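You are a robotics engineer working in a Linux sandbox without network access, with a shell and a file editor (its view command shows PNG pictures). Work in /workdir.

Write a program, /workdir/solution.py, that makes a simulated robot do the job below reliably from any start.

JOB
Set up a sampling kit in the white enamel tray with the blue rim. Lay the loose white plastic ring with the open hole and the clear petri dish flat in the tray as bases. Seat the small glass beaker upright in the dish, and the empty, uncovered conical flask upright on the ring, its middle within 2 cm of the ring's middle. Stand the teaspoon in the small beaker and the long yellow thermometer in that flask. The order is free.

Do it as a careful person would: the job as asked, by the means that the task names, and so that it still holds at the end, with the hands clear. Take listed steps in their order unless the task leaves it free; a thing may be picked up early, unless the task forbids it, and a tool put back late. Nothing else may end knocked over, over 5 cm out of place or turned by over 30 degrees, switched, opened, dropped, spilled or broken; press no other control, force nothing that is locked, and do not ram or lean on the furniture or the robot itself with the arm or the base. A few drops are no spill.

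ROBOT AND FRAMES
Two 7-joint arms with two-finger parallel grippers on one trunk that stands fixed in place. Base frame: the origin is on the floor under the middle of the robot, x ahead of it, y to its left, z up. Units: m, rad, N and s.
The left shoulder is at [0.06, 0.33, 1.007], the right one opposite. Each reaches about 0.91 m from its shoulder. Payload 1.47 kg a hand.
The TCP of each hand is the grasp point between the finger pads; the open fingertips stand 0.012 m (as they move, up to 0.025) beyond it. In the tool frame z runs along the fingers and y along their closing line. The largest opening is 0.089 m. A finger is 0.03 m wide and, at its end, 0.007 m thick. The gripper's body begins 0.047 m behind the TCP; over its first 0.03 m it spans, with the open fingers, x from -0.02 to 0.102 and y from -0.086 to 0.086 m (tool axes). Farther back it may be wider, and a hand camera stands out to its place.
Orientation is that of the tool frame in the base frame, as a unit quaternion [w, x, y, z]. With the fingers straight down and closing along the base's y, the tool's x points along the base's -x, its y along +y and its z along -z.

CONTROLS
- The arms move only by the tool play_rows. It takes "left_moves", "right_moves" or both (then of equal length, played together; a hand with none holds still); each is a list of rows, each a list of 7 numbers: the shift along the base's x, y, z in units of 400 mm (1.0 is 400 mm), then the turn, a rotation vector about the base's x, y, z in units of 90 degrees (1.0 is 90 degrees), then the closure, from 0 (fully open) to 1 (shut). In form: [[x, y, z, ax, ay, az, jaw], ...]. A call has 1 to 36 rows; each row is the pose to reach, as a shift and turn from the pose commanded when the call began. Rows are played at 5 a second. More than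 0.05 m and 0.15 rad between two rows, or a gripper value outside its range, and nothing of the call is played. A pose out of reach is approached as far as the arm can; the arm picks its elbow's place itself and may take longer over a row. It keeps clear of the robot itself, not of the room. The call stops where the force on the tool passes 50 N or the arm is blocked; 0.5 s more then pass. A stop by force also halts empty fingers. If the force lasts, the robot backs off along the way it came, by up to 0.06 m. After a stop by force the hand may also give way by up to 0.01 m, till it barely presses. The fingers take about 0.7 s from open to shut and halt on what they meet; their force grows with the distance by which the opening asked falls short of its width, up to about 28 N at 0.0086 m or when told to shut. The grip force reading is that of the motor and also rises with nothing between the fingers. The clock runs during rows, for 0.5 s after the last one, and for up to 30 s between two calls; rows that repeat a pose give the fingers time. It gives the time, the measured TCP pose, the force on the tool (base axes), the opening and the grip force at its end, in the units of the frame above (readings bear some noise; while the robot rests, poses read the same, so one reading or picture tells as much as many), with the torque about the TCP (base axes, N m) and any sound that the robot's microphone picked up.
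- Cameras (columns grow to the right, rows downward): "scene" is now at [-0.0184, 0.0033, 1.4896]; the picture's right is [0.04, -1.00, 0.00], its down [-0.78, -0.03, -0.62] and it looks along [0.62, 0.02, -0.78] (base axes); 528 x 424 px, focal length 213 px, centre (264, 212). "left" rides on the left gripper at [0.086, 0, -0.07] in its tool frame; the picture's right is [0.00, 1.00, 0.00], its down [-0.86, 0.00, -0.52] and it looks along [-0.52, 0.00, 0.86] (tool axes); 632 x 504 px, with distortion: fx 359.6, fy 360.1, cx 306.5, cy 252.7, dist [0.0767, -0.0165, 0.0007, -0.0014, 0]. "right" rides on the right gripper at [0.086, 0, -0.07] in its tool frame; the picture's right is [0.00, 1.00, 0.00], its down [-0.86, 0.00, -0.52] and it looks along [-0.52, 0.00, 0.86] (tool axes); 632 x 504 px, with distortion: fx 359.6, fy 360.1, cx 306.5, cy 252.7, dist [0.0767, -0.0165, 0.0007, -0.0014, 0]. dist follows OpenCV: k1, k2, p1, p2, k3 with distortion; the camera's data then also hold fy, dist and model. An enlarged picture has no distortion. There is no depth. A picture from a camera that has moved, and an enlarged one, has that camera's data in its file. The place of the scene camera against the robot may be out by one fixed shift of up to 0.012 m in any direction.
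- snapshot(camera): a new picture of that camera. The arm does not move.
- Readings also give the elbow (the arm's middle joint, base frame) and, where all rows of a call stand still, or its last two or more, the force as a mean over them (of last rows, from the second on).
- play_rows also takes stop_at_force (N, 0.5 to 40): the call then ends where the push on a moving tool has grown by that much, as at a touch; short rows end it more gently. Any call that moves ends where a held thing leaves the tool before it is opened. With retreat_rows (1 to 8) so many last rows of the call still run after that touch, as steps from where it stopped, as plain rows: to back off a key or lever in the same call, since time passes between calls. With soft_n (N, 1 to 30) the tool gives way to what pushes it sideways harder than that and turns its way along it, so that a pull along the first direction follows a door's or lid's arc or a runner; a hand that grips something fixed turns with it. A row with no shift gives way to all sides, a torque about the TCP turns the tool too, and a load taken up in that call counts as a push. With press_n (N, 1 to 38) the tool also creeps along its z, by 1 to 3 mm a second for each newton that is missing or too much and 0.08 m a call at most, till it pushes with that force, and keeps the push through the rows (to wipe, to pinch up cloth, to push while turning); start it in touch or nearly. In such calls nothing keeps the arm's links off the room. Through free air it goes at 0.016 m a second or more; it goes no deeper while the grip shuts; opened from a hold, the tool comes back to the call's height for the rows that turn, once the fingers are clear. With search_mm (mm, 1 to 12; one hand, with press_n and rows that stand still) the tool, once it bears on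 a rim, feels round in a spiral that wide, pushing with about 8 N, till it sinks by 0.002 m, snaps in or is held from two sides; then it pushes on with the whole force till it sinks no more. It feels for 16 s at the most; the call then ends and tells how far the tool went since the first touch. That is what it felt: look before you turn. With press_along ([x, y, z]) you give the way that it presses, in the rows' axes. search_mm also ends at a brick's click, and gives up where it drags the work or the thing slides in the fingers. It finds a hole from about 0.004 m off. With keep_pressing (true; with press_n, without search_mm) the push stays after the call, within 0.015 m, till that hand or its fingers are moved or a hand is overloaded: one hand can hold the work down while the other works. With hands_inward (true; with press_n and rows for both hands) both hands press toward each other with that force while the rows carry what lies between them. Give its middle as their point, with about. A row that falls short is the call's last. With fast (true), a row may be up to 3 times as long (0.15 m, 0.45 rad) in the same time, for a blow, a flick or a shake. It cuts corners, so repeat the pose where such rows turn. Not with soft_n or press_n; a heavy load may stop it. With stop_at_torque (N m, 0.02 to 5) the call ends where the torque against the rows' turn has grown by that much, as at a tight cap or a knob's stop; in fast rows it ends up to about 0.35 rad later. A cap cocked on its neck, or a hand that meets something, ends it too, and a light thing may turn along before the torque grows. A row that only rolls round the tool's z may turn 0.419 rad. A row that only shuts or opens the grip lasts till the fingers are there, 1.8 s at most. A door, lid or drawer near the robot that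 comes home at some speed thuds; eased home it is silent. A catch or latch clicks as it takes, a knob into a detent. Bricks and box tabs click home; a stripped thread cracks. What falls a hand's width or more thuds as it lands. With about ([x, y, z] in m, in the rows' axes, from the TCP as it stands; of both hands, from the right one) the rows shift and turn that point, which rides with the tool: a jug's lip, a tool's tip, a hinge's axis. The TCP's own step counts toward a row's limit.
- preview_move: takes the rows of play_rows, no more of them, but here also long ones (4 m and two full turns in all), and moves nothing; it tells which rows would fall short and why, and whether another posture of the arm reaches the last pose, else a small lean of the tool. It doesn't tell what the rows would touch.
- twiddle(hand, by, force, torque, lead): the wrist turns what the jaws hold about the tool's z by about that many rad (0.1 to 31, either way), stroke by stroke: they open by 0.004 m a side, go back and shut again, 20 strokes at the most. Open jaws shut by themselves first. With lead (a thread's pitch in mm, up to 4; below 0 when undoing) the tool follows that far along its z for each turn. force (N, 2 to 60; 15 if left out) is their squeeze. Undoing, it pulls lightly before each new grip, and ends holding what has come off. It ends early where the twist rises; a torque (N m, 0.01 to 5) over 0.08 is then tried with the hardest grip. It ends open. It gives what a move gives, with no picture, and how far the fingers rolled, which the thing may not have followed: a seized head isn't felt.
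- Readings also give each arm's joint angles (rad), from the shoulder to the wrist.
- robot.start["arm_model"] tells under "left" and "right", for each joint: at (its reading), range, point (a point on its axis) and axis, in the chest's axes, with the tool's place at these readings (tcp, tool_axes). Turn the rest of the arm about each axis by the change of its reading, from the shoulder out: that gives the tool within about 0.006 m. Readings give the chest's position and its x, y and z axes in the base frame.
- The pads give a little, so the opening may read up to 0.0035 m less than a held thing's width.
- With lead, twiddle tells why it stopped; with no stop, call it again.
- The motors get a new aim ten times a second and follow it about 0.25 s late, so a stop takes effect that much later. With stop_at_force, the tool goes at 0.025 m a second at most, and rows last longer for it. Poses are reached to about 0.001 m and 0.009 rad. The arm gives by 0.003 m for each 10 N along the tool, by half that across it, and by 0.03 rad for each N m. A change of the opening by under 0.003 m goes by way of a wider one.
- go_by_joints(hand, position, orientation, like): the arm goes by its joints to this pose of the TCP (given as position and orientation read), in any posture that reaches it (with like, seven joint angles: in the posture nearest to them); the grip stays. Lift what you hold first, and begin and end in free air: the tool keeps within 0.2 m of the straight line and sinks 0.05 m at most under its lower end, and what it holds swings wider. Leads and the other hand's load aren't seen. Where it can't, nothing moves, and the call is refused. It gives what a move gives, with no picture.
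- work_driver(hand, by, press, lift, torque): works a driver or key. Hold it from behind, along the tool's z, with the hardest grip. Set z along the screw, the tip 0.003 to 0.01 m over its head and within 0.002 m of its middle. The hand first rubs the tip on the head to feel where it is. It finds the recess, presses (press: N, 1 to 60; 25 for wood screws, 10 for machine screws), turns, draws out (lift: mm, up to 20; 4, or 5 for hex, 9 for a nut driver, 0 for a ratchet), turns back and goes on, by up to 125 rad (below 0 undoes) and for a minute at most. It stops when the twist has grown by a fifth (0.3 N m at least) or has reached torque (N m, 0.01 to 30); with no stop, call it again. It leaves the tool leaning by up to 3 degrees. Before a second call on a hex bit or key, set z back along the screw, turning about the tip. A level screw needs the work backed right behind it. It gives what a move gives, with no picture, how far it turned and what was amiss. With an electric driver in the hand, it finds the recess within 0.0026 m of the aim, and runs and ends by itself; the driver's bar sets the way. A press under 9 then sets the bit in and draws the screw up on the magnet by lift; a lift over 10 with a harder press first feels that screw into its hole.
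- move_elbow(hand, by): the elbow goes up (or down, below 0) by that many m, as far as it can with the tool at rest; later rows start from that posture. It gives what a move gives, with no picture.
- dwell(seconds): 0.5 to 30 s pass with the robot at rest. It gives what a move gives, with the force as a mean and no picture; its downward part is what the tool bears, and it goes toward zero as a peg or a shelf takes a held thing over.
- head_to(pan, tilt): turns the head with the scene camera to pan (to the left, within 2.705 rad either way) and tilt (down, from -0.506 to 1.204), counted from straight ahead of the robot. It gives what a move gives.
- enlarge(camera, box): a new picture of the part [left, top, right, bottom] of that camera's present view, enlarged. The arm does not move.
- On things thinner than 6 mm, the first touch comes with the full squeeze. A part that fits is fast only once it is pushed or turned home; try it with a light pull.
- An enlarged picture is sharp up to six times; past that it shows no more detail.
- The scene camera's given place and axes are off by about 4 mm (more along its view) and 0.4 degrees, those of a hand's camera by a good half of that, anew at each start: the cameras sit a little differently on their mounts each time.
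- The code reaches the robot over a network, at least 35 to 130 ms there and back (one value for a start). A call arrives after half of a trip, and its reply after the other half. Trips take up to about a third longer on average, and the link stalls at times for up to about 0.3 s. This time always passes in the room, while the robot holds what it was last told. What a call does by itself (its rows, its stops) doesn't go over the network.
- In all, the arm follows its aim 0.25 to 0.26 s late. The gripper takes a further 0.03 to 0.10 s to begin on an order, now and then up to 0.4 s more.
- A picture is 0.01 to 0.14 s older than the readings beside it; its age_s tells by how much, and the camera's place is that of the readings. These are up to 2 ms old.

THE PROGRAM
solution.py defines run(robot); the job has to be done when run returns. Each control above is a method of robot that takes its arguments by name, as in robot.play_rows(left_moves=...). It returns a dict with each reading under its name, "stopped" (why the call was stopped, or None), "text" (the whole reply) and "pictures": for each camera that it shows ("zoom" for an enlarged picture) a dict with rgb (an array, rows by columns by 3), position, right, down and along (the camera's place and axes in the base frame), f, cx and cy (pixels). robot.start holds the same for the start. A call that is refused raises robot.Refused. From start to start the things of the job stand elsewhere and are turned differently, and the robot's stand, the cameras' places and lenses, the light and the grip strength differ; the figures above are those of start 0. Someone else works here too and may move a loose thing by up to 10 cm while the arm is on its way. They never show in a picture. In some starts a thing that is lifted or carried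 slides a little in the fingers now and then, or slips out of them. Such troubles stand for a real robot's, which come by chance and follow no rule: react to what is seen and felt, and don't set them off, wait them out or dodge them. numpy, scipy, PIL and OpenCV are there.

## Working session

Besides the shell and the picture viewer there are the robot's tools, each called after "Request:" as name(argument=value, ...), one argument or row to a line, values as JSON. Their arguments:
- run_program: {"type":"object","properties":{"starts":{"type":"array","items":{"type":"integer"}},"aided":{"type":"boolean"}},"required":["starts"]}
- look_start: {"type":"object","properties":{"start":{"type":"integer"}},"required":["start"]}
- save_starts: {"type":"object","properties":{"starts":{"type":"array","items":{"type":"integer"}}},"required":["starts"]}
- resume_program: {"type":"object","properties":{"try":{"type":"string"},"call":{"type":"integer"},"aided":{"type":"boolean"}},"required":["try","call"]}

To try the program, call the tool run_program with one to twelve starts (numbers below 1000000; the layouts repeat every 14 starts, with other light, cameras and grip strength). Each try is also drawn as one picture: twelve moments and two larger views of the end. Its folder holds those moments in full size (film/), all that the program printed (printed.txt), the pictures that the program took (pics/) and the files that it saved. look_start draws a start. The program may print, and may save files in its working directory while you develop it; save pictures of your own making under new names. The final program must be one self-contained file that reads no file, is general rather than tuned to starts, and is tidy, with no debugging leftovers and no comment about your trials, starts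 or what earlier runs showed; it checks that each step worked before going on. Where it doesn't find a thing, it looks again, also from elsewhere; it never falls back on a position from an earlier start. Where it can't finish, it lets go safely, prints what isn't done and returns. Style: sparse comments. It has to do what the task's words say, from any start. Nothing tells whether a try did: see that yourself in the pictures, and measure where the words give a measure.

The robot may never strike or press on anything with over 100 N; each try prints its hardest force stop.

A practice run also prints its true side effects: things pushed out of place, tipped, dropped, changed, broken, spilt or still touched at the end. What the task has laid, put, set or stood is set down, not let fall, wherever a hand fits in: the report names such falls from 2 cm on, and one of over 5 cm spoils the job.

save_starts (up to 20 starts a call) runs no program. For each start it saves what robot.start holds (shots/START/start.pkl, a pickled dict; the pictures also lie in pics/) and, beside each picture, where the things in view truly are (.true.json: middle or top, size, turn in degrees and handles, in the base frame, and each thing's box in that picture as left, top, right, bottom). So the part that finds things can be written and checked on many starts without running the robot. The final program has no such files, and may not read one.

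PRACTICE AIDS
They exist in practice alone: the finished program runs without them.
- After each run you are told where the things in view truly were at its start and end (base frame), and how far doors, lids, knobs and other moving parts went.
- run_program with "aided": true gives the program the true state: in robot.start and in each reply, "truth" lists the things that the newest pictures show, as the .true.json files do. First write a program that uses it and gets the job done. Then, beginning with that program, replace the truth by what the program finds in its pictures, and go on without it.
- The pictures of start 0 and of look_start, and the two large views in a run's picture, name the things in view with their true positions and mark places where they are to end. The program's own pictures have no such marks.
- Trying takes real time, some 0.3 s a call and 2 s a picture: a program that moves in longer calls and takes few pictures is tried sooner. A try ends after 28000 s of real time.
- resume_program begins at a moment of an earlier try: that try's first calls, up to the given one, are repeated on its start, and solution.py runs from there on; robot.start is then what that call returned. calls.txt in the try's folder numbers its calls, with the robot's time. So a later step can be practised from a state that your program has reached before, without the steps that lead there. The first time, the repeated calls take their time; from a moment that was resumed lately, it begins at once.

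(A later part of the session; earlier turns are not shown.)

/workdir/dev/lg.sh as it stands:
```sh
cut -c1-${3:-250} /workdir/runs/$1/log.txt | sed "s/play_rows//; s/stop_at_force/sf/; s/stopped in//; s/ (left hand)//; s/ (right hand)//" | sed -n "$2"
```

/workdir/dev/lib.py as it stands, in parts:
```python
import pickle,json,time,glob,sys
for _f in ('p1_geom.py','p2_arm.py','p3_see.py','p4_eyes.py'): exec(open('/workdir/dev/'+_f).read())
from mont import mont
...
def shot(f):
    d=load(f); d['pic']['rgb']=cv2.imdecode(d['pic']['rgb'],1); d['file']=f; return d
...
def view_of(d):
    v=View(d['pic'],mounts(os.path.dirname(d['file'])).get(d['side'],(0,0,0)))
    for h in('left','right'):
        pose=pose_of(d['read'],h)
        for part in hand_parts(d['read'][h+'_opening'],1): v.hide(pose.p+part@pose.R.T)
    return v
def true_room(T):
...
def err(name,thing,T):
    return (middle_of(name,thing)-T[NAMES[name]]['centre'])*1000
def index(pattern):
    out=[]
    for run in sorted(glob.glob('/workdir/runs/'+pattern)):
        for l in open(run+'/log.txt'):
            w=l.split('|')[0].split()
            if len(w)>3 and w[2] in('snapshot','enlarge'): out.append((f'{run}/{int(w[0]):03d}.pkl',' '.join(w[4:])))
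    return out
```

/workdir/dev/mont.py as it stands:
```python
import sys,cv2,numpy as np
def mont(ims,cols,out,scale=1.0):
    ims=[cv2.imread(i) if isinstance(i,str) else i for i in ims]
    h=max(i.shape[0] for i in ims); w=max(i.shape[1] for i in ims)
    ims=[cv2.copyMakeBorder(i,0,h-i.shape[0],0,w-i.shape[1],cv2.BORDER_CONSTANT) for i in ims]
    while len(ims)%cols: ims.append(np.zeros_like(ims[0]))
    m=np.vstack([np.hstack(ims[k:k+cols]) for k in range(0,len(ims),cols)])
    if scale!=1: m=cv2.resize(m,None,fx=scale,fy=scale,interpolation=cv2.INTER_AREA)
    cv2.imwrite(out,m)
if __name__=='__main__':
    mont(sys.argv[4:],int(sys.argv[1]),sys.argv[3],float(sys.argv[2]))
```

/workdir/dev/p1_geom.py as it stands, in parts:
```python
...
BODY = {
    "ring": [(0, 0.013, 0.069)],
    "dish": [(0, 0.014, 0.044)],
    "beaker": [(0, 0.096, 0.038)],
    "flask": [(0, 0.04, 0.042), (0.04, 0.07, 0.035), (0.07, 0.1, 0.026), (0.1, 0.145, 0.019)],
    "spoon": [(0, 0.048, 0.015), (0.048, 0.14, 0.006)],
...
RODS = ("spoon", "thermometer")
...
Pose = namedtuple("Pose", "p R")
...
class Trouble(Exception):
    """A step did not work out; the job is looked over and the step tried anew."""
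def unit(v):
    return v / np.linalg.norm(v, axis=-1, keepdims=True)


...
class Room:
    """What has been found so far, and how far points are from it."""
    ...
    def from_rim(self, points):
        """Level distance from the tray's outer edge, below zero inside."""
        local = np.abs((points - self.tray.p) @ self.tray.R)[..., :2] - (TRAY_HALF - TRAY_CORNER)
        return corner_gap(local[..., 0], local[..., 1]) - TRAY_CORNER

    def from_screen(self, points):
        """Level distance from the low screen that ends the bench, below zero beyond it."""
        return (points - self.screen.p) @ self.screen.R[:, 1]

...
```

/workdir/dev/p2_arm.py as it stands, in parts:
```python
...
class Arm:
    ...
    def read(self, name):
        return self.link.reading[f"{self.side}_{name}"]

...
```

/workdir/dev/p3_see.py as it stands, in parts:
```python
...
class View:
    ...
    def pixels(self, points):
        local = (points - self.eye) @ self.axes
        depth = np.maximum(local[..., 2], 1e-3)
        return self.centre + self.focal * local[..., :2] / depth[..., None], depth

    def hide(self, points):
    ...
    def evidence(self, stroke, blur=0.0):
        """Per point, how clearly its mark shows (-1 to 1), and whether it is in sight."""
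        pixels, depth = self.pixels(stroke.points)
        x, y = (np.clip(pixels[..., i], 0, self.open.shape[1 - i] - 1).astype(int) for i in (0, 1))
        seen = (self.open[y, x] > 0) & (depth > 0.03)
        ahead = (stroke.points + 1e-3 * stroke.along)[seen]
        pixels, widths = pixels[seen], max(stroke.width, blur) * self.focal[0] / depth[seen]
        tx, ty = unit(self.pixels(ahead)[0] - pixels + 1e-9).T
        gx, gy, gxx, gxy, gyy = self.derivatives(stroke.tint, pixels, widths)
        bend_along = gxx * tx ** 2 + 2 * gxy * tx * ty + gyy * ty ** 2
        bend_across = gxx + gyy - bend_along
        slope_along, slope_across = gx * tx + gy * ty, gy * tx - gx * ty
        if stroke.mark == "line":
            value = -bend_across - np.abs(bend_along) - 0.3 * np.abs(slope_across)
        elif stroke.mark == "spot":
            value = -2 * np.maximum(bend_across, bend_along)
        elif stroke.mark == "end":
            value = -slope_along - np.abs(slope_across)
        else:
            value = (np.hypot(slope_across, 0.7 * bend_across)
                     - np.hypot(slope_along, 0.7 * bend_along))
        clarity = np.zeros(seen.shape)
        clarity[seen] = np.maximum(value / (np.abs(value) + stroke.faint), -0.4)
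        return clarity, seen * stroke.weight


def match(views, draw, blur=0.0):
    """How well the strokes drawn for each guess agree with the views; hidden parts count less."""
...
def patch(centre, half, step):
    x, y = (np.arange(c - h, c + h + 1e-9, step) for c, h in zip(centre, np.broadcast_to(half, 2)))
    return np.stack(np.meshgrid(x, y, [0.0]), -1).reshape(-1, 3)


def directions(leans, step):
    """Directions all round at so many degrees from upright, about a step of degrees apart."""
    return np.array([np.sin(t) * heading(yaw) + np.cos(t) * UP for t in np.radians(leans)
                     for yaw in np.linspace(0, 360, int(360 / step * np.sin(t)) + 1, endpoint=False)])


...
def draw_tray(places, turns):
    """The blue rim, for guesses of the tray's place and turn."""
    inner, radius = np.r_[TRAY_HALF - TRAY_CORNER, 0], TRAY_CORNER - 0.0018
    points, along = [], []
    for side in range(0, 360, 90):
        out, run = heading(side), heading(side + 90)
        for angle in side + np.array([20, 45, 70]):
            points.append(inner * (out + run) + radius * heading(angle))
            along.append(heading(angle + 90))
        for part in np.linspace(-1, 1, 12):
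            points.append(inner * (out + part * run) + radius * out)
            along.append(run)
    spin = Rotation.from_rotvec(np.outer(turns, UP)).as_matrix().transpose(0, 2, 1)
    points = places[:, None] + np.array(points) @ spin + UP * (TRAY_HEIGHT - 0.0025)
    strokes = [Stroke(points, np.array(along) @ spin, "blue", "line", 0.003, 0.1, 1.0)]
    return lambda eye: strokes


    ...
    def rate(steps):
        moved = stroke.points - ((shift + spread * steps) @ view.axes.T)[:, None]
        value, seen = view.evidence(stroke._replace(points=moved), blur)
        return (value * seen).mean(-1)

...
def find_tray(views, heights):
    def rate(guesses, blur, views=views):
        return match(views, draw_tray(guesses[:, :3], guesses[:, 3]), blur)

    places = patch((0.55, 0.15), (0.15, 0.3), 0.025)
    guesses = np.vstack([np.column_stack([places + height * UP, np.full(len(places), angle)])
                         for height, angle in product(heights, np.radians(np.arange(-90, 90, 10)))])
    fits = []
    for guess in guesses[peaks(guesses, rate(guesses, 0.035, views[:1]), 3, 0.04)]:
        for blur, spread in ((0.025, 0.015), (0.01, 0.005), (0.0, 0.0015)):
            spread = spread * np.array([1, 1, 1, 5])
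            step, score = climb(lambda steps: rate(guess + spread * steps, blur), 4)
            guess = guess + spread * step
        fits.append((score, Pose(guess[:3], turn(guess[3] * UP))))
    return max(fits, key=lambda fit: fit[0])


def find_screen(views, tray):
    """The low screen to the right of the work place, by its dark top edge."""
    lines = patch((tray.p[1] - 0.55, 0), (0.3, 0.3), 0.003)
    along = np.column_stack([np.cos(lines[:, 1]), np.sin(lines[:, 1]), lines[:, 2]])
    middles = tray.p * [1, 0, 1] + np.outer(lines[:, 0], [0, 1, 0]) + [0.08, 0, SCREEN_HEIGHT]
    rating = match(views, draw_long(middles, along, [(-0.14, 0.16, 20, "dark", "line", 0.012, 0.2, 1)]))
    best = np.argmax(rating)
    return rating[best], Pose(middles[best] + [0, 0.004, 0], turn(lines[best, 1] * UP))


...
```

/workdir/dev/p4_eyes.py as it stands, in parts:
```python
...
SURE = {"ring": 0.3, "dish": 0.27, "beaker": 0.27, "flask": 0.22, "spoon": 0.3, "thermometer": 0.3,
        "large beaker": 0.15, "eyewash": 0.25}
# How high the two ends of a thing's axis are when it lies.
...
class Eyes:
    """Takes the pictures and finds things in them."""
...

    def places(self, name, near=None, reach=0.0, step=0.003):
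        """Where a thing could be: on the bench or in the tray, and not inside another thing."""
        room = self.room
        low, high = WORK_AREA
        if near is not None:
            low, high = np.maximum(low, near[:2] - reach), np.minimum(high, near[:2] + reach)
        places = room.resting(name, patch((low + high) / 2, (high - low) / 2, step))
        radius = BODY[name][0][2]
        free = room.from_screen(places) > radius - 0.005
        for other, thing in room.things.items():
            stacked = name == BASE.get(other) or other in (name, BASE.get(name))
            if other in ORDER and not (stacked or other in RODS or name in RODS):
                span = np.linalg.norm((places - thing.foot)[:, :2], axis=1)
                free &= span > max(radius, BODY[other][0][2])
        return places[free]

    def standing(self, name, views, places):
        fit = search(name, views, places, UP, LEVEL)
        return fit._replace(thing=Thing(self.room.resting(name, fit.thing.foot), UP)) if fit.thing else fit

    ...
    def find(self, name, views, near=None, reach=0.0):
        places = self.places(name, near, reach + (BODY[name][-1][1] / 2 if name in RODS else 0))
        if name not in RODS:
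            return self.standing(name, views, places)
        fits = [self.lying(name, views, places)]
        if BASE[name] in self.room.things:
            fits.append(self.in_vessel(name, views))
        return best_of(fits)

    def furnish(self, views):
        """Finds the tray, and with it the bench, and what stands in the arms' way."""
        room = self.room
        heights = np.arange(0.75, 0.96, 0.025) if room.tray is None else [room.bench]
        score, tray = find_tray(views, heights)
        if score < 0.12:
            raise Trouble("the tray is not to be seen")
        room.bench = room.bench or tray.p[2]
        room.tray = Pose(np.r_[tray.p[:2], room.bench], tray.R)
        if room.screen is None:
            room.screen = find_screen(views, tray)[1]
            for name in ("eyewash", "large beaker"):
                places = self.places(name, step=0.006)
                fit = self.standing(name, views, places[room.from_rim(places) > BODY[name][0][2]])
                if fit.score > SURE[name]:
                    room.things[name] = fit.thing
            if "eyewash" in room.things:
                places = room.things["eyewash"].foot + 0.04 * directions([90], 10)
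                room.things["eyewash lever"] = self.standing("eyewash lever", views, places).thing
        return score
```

View /workdir/pics/a.png

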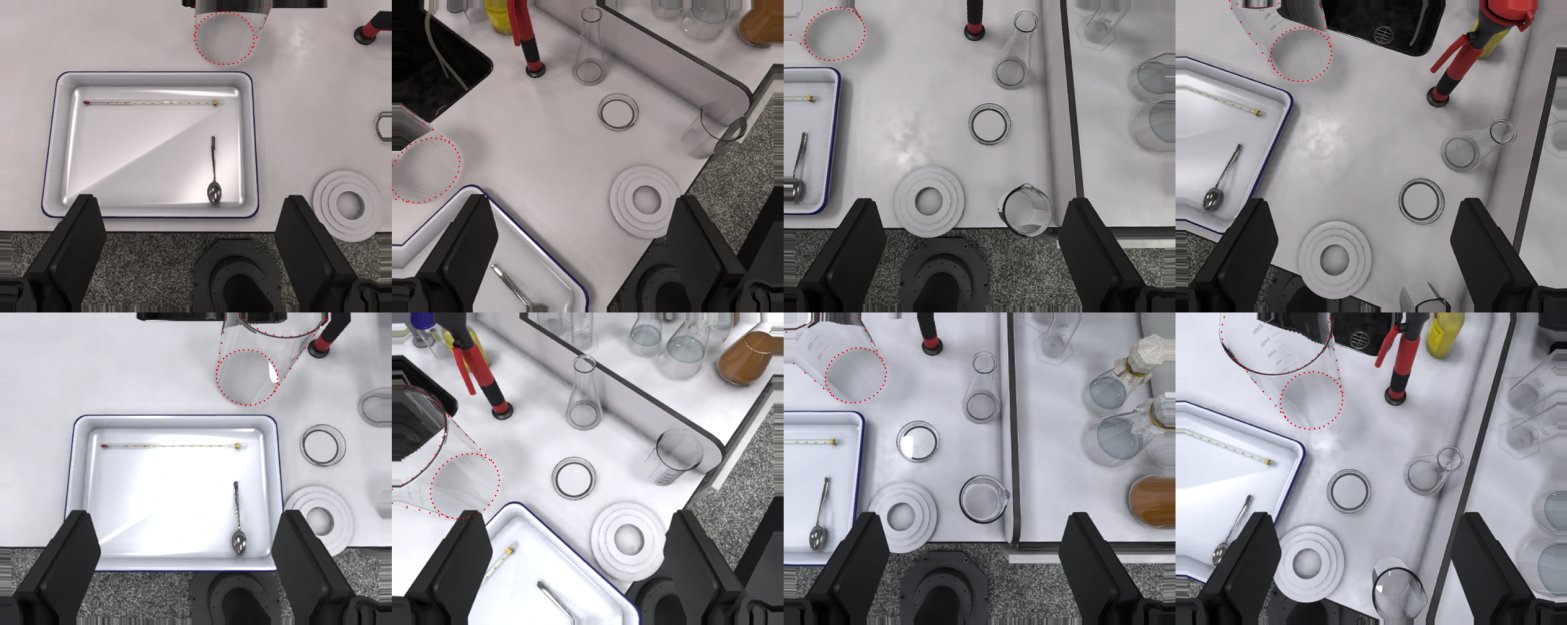

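```bash
cd /workdir/dev; python - <<'E'
s=open('p4_eyes.py').read()
s=s[:s.index('    def furnish(')]+'''    def obstacles(self, views):
        """Finds the tall things that stand in the arms' way."""
        room = self.room
        for name in ("eyewash", "large beaker"):
            places = self.places(name, step=0.005)
            fit = self.standing(name, views, places[room.from_rim(places) > BODY[name][0][2]])
            if fit.score > SURE[name]:
                room.things[name] = fit.thing
        if "eyewash" in room.things:
            places = room.things["eyewash"].foot + 0.04 * directions([90], 10)
            room.things["eyewash lever"] = self.standing("eyewash lever", views, places).thing

    def survey(self, views):
        """Finds the tray, and with it the bench, then everything else anew."""
        room = self.room
        score, tray = find_tray(views, [room.bench] if room.tray else np.arange(0.75, 0.96, 0.025))
        if score < SURE["tray"]:
            raise Trouble("the tray is not to be seen")
        room.bench = room.bench or tray.p[2]
        room.tray = Pose(np.r_[tray.p[:2], room.bench], tray.R)
        room.screen = room.screen or find_screen(views, tray)
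        room.things = {}
        self.scores = {"tray": score}
        for name in ("ring", "dish", "flask", "beaker", "spoon", "thermometer"):
            fit = self.find(name, views)
            self.scores[name] = fit.score
            if fit.score > SURE[name]:
                room.things[name] = fit.thing
        self.obstacles(views)
'''
s=s.replace('"large beaker": 0.15, "eyewash": 0.25}','"large beaker": 0.15, "eyewash": 0.25, "tray": 0.15}')
s=s.replace('''        places = self.places(name, near, reach + (BODY[name][-1][1] / 2 if name in RODS else 0))''','''        places = self.places(name, near, reach + (BODY[name][-1][1] / 2 if name in RODS else 0))''')
s=s.replace("near=None, reach=0.0, step=0.003)","near=None, reach=0.0, step=0.0035)")
open('p4_eyes.py','w').write(s)
s=open('p3_see.py').read()
s=s.replace('"blue", "line", 0.003, 0.1, 1.0)','"blue", "line", 0.003, 0.05, 1.0)')
s=s.replace("    return rating[best], Pose(middles[best]","    return Pose(middles[best]")
s=s.replace('''        local = (points - self.eye) @ self.axes
        depth = np.maximum(local[..., 2], 1e-3)
        return self.centre + self.focal * local[..., :2] / depth[..., None], depth
''','''        x, y, depth = self.axes.T @ points.reshape(-1, 3).T - (self.eye @ self.axes)[:, None]
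        depth = np.maximum(depth, 1e-3)
        pixels = np.column_stack([c + f * v / depth for c, f, v in zip(self.centre, self.focal, (x, y))])
        return pixels.reshape(*points.shape[:-1], 2), depth.reshape(points.shape[:-1])
''')
s=s.replace('''        tx, ty = unit(self.pixels(ahead)[0] - pixels + 1e-9).T
''','''        run = (self.pixels(ahead)[0] - pixels).T
        tx, ty = run / (np.sqrt(run[0] ** 2 + run[1] ** 2) + 1e-9)
''')
open('p3_see.py','w').write(s)
E
cat > t16.py <<'E'
exec(open('lib.py').read())
for run in sorted(glob.glob('/workdir/runs/'+sys.argv[1])):
    ds=[d for d in (shot(f) for f,t in index(os.path.basename(run)) if t=='survey')]
    n=int(sys.argv[3]) if len(sys.argv)>3 else 4
    if sys.argv[2]!='first' and len(ds)<2*n: continue
    ds=ds[:n] if sys.argv[2]=='first' else ds[-n:]
    vs=[view_of(d) for d in ds]; T=ds[-1]['truth']; room=Room(); eyes=Eyes(None,room,[]); t0=time.time()
    eyes.survey(vs); tr=true_room(T); mm=lambda v:' '.join('%.0f'%x for x in v*1000)
    out=f"{run[-7:]} tray {eyes.scores['tray']:.2f} [{mm(room.tray.p-tr.tray.p)}] scr {mm(np.array([tr.from_screen(room.screen.p)]))}"
    for k in ('eyewash','eyewash lever','large beaker'): out+=f" {np.linalg.norm(room.things[k].foot-tr.things[k].foot)*1000:.0f}" if k in room.things else f' {k} NONE'
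    for name in ('ring','dish','flask','beaker','spoon','thermometer'):
        out+=f"|{name[:2]} {eyes.scores[name]:.2f} "+(f"[{mm(err(name,room.things[name],T)/1000)}]" if name in room.things else 'NONE')
    print(out,'%.0fs'%(time.time()-t0),flush=True)
E
export OMP_NUM_THREADS=1 OPENBLAS_NUM_THREADS=1; (python t16.py '00[78]_*' first > /tmp/a.txt &  python t16.py '00[78]_*' last > /tmp/b.txt; wait); cat /tmp/a.txt; echo; cat /tmp/b.txt
```

```text
_start0 tray 0.40 [1 1 -1] scr -2 3 2 3|ri 0.69 [0 1 -1]|di 0.65 [1 1 -1]|fl 0.41 [-1 1 -1]|be 0.63 [1 0 -1]|sp 0.40 [1 -1 -1]|th 0.52 [1 2 -1] 23s
_start1 tray 0.37 [0 -0 -1] scr -2 3 14 5|ri 0.70 [-0 1 -0]|di 0.53 [-0 1 -1]|fl 0.36 [-0 2 -0]|be 0.48 [-0 0 -1]|sp 0.42 [0 -0 -1]|th 0.49 [1 1 -0] 27s
start10 tray 0.31 [1 1 -1] scr -4 1 3 2|ri 0.65 [1 2 -0]|di 0.63 [1 1 -1]|fl 0.42 [1 1 -0]|be 0.58 [1 0 -1]|sp 0.41 [1 2 -1]|th 0.50 [2 3 -1] 26s
start11 tray 0.36 [-0 -0 -1] scr -5 3 8 5|ri 0.63 [-0 -0 -0]|di 0.55 [0 -0 -1]|fl 0.36 [0 0 -0]|be 0.59 [1 -1 -1]|sp 0.47 [-1 -1 -1]|th 0.51 [1 -0 -1] 21s
start12 tray 0.44 [1 -0 -1] scr -5 1 6 5|ri 0.70 [0 -0 -0]|di 0.63 [-0 -1 -1]|fl 0.43 [-1 -0 -0]|be 0.49 [-1 -1 -1]|sp 0.46 [1 1 -1]|th 0.49 [1 1 -1] 21s
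start13 tray 0.49 [1 -0 -1] scr -4 3 2 2|ri 0.72 [2 -0 -1]|di 0.60 [2 -1 -1]|fl 0.38 [3 -0 -1]|be 0.59 [1 -1 -1]|sp 0.53 [2 1 -2]|th 0.50 [2 1 -1] 22s
_start2 tray 0.33 [1 1 -0] scr -4 3 2 3|ri 0.71 [0 1 0]|di 0.64 [-0 0 -0]|fl 0.42 [-1 1 0]|be 0.51 [0 1 -0]|sp 0.43 [0 -0 -1]|th 0.48 [1 1 -1] 22s
_start3 tray 0.43 [1 -1 -1] scr -3 2 9 3|ri 0.66 [2 0 -1]|di 0.58 [2 0 -1]|fl 0.38 [1 1 -1]|be 0.50 [1 -0 -1]|sp 0.46 [0 1 -2]|th 0.50 [2 0 -1] 23s
_start4 tray 0.39 [1 -0 -1] scr -5 2 7 3|ri 0.62 [1 -0 -0]|di 0.52 [1 -1 -1]|fl 0.33 [0 0 -0]|be 0.40 [-2 1 -1]|sp 0.33 [1 -1 -1]|th 0.55 [2 -1 -1] 24s
_start5 tray 0.37 [1 -1 -0] scr -6 1 1 4|ri 0.68 [1 -1 0]|di 0.56 [1 -1 -0]|fl 0.33 [-1 0 0]|be 0.51 [-0 -1 -0]|sp 0.47 [-1 -2 -0]|th 0.49 [1 0 -0] 25s
_start6 tray 0.39 [0 -1 -2] scr -7 2 4 4|ri 0.60 [-0 -0 -2]|di 0.58 [1 -0 -2]|fl 0.38 [0 0 -2]|be 0.58 [1 0 -2]|sp 0.38 [-1 -1 -2]|th 0.47 [1 1 -2] 23s
_start7 tray 0.43 [1 -0 -0] scr -4 2 7 4|ri 0.72 [0 -0 0]|di 0.62 [0 -0 -0]|fl 0.45 [-1 1 0]|be 0.58 [-0 -0 -0]|sp 0.48 [1 -2 -0]|th 0.51 [1 0 0] 25s
_start8 tray 0.33 [1 0 -1] scr -5 2 3 3|ri 0.62 [1 -1 -1]|di 0.64 [2 0 -1]|fl 0.44 [1 0 -1]|be 0.57 [2 -1 -1]|sp 0.39 [1 1 -2]|th 0.51 [2 1 -1] 22s
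_start9 tray 0.40 [0 0 0] scr -3 3 4 5|ri 0.65 [1 1 1]|di 0.57 [0 1 0]|fl 0.43 [-0 1 1]|be 0.62 [1 1 0]|sp 0.47 [1 -0 0]|th 0.48 [1 2 1] 25s
Traceback (most recent call last):
  File "/workdir/dev/t16.py", line 8, in <module>
    eyes.survey(vs); tr=true_room(T); mm=lambda v:' '.join('%.0f'%x for x in v*1000)
    ~~~~~~~~~~~^^^^
  File "<string>", line 137, in survey
Trouble: the tray is not to be seen
```

```bash
cd /workdir/dev; python - <<'E'
s=open('p3_see.py').read()
s=s.replace("    def rate(guesses, blur, views=views):","    def rate(guesses, blur):").replace("rate(guesses, 0.035, views[:1]), 3, 0.04)","rate(guesses, 0.03), 5, 0.04)")
s=s.replace("places = patch((0.55, 0.15), (0.15, 0.3), 0.025)","places = patch((0.55, 0.15), (0.14, 0.3), 0.02)")
s=s.replace('''        return match(views, draw_tray(guesses[:, :3], guesses[:, 3]), blur)
''','''        return np.concatenate([match(views, draw_tray(part[:, :3], part[:, 3]), blur)
                               for part in np.array_split(guesses, len(guesses) // 4000 + 1)])
''')
open('p3_see.py','w').write(s)
E
export OMP_NUM_THREADS=1 OPENBLAS_NUM_THREADS=1; (python t16.py '008_start[2-6]' last > /tmp/a.txt &  python t16.py '00[78]_start[01789]*' last > /tmp/b.txt; wait); cat /tmp/a.txt /tmp/b.txt
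```

```text
_start2 tray 0.27 [1 1 1] scr -1 7 2 4|ri 0.70 [0 2 1]|di 0.30 [1 10 1]|fl 0.40 [-2 1 1]|be 0.45 [1 1 1]|sp 0.38 [8 26 10]|th 0.51 [1 1 -1] 32s
_start3 tray 0.36 [0 -1 -0] scr -3 6 8 5|ri 0.58 [-0 -1 0]|di 0.20 NONE|fl 0.37 [-0 -1 0]|be 0.37 [2 -0 -4]|sp 0.38 [-34 -2 -3]|th 0.20 NONE 33s
_start5 tray 0.33 [1 -1 0] scr -6 2 3 3|ri 0.48 [-0 -3 1]|di 0.24 NONE|fl 0.42 [0 -1 1]|be 0.45 [2 1 -4]|sp 0.35 [-107 -336 -65]|th 0.39 [1 -1 -1] 36s
_start6 tray 0.35 [-0 -1 -2] scr -7 3 5 3|ri 0.58 [-0 -2 -1]|di 0.20 NONE|fl 0.34 [0 -1 -1]|be 0.38 [2 1 -6]|sp 0.39 [-34 -4 0]|th 0.33 [0 -1 -3] 33s
start10 tray 0.29 [1 2 -1] scr -3 2 2 3|ri 0.51 [1 -0 -0]|di 0.24 NONE|fl 0.40 [1 1 -0]|be 0.44 [1 4 -5]|sp 0.30 [26 -8 4]|th 0.24 NONE 29s
start11 tray 0.27 [-1 -1 -1] scr -6 5 8 4|ri 0.45 [1 -0 -0]|di 0.30 [2 6 -1]|fl 0.41 [0 -1 -0]|be 0.48 [-0 1 -1]|sp 0.39 [-14 -39 7]|th 0.37 [0 -1 -2] 28s
start12 tray 0.44 [1 -1 -1] scr -6 6 7 6|ri 0.59 [-1 -2 -0]|di 0.26 NONE|fl 0.50 [0 -0 -0]|be 0.47 [1 1 -5]|sp 0.37 [424 -445 -67]|th 0.35 [0 -1 -2] 33s
start13 tray 0.45 [2 -0 -1] scr -4 3 5 3|ri 0.53 [2 -1 -1]|di 0.28 [1 0 -1]|fl 0.50 [1 -1 -1]|be 0.49 [1 2 -1]|sp 0.36 [4 5 -4]|th 0.34 [1 -1 -2] 31s
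_start9 tray 0.32 [0 0 1] scr -3 4 6 2|ri 0.57 [-1 2 1]|di 0.19 NONE|fl 0.40 [-0 1 1]|be 0.33 [1 1 -3]|sp 0.37 [-25 11 1]|th 0.29 NONE 30s
```

```bash
cd /workdir/runs; for r in 00[78]_*; do grep -A0 -B2 "lifted spoon" $r/log.txt | head -1 | awk -v r=$r '{for(i=1;i<=NF;i++) if($i=="open") printf "%s %s; ", r, $(i+1)}'; done; echo; grep -h "TROUBLE" 00[78]_*/log.txt | cut -c1-100; grep -l "open 0.003" 00[78]_*/log.txt; cd ../dev; sh lg.sh 008_start13 '56,90p' 330 | sed 's/J \[[^]]*\]//'
```

```text
007_start0 0.0033; 008_start10 0.0083; 008_start11 0.0085; 008_start12 0.0081; 008_start13 0.0092; 008_start2 0.0086; 008_start3 0.0041; 008_start4 0.0086; 008_start5 0.0083; 008_start6 0.0089; 008_start8 0.0086; 008_start9 0.0089; 
TROUBLE the right arm fell short
TROUBLE no arm can bring the ring to its place
TROUBLE no arm can bring the ring to its place
TROUBLE no arm can bring the ring to its place
TROUBLE stopped in row 5 (left hand): the held thing left the tool; the commanded pose is now the me
TROUBLE no clear way back for the right arm
TROUBLE no clear way back for the right arm
TROUBLE no clear way back for the right arm
007_start0/log.txt
50 107.6  left 11  [0.498, 0.3451, 1.021] F [0.4, 0.7, -0.1] open 0.0888 0.1    
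51 107.6 snapshot left after beaker | 
again beaker moved [ 0.0001  0.0001 -0.0004]
52 107.6 snapshot right afterwatch beaker | 
53 112.9  right 21  [0.3681, -0.5012, 1.2156] F [0.9, -0.3, 0.1] open 0.0885 0.0    
54 115.4  left 9  [0.3689, 0.4991, 1.2162] F [0.0, 0.0, 0.5] open 0.0888 0.1    
55 119.5  left 15  [0.5525, 0.1155, 0.9676] F [0.1, -0.6, 0.6] open 0.0302 0.0    
56 119.5 snapshot left ready spoon | 
again spoon moved [0. 0. 0.]
57 120.5  left 1  [0.5514, 0.118, 0.9547] F [-0.5, -0.9, -0.2] open 0.0302 0.0    
58 123.9  left 14 {'sf': 3.0} [0.5513, 0.1197, 0.8841] F [0.2, -1.0, -1.4] open 0.0302 0.1    ['teaspoon [0.552, 0.127, 0.861] yaw 180.0 tilt 5 z [0.853, 0.869]']
59 123.9 snapshot left at spoon | 
60 126.7  left 10  [0.5522, 0.1209, 0.9886] F [0.4, 0.1, 0.0] open 0.0302 0.0    
61 126.7 snapshot left again spoon | 
again spoon moved [0.054 0.007 0.   ]
62 128.2  left 2  [0.6015, 0.1278, 0.9695] F [-0.3, -0.7, 0.0] open 0.0302 0.0    
63 128.2 snapshot left ready spoon | 
again spoon moved [0. 0. 0.]
64 129.2  left 1  [0.6009, 0.126, 0.9555] F [-0.8, -0.2, 0.4] open 0.0302 0.1    
65 132.7  left 14 {'sf': 3.0} [0.6012, 0.1268, 0.8838] F [-0.8, 0.0, 0.1] open 0.0302 0.1    
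66 132.7 snapshot left at spoon | 
67 135.3  left 15 {'sf': 3.0} [0.6002, 0.1268, 0.8788] F [0.2, -0.2, 1.4] open 0.0302 0.2  STOP  row 10: touch  
68 136.2  left 1  [0.6003, 0.1276, 0.8789] F [0.7, -0.6, 0.1] open 0.0302 0.0    
69 137.8  left 3  [0.6004, 0.1276, 0.8793] F [0.1, 0.0, 0.8] open 0.0092 28.1    ['teaspoon [0.552, 0.128, 0.861] yaw -180.0 tilt 5 z [0.853, 0.87]', 'lab thermometer [0.64, 0.245, 0.86] yaw -90.0 tilt 0 z [0.854, 0.865]']
70 139.4  left 5  [0.6004, 0.1258, 0.9343] F [-0.2, 0.3, 0.1] open 0.0092 27.8    ['teaspoon [0.552, 0.126, 0.916] yaw -180.0 tilt 5 z [0.908, 0.925]']
71 139.4 snapshot left lifted spoon | 
72 145.8  left 27  [0.527, 0.3562, 1.0977] F [0.0, 0.1, 0.6] open 0.0092 27.6    ['teaspoon [0.529, 0.363, 1.047] yaw -104.0 tilt 78 z [0.977, 1.117]']
73 145.8 snapshot left over spoon | ['teaspoon [0.529, 0.363, 1.046] yaw -104.0 tilt 78 z [0.976, 1.116]']
held spoon expected centre [0.5298 0.3633 1.0468] {'name': 'teaspoon', 'centre': [0.529, 0.363, 1.046], 'size': [0.14, 0.029, 0.014], 'yaw': -104.0, 'tilt': 78, 'foot_top_z': [0.976, 1.116], 'handles': [[0.53, 0.368, 1.065]]}
again beaker moved [0. 0. 0.]
74 147.4  left 1  [0.527, 0.3562, 1.0976] F [0.4, 0.3, 0.6] open 0.0092 27.6    
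75 150.0  left 29 {'sf': 2.0} [0.5262, 0.3484, 1.0644] F [0.3, 0.4, 0.0] open 0.0 20.3  STOP  row 11: the held thing left the tool; the commanded pose is now the measured one  ['petri dish [0.524, 0.333, 0.861] yaw 92.0 tilt 0 z [0.854, 0.868]', 's
76 150.0 snapshot left down spoon True 0.0860 | 
77 151.6  left 3  [0.5262, 0.3484, 1.0644] F [0.0, 0.0, -0.6] open 0.0299 0.0    
78 154.4  left 11  [0.5028, 0.2644, 1.0835] F [0.1, 0.4, -0.4] open 0.0299 0.0    
```

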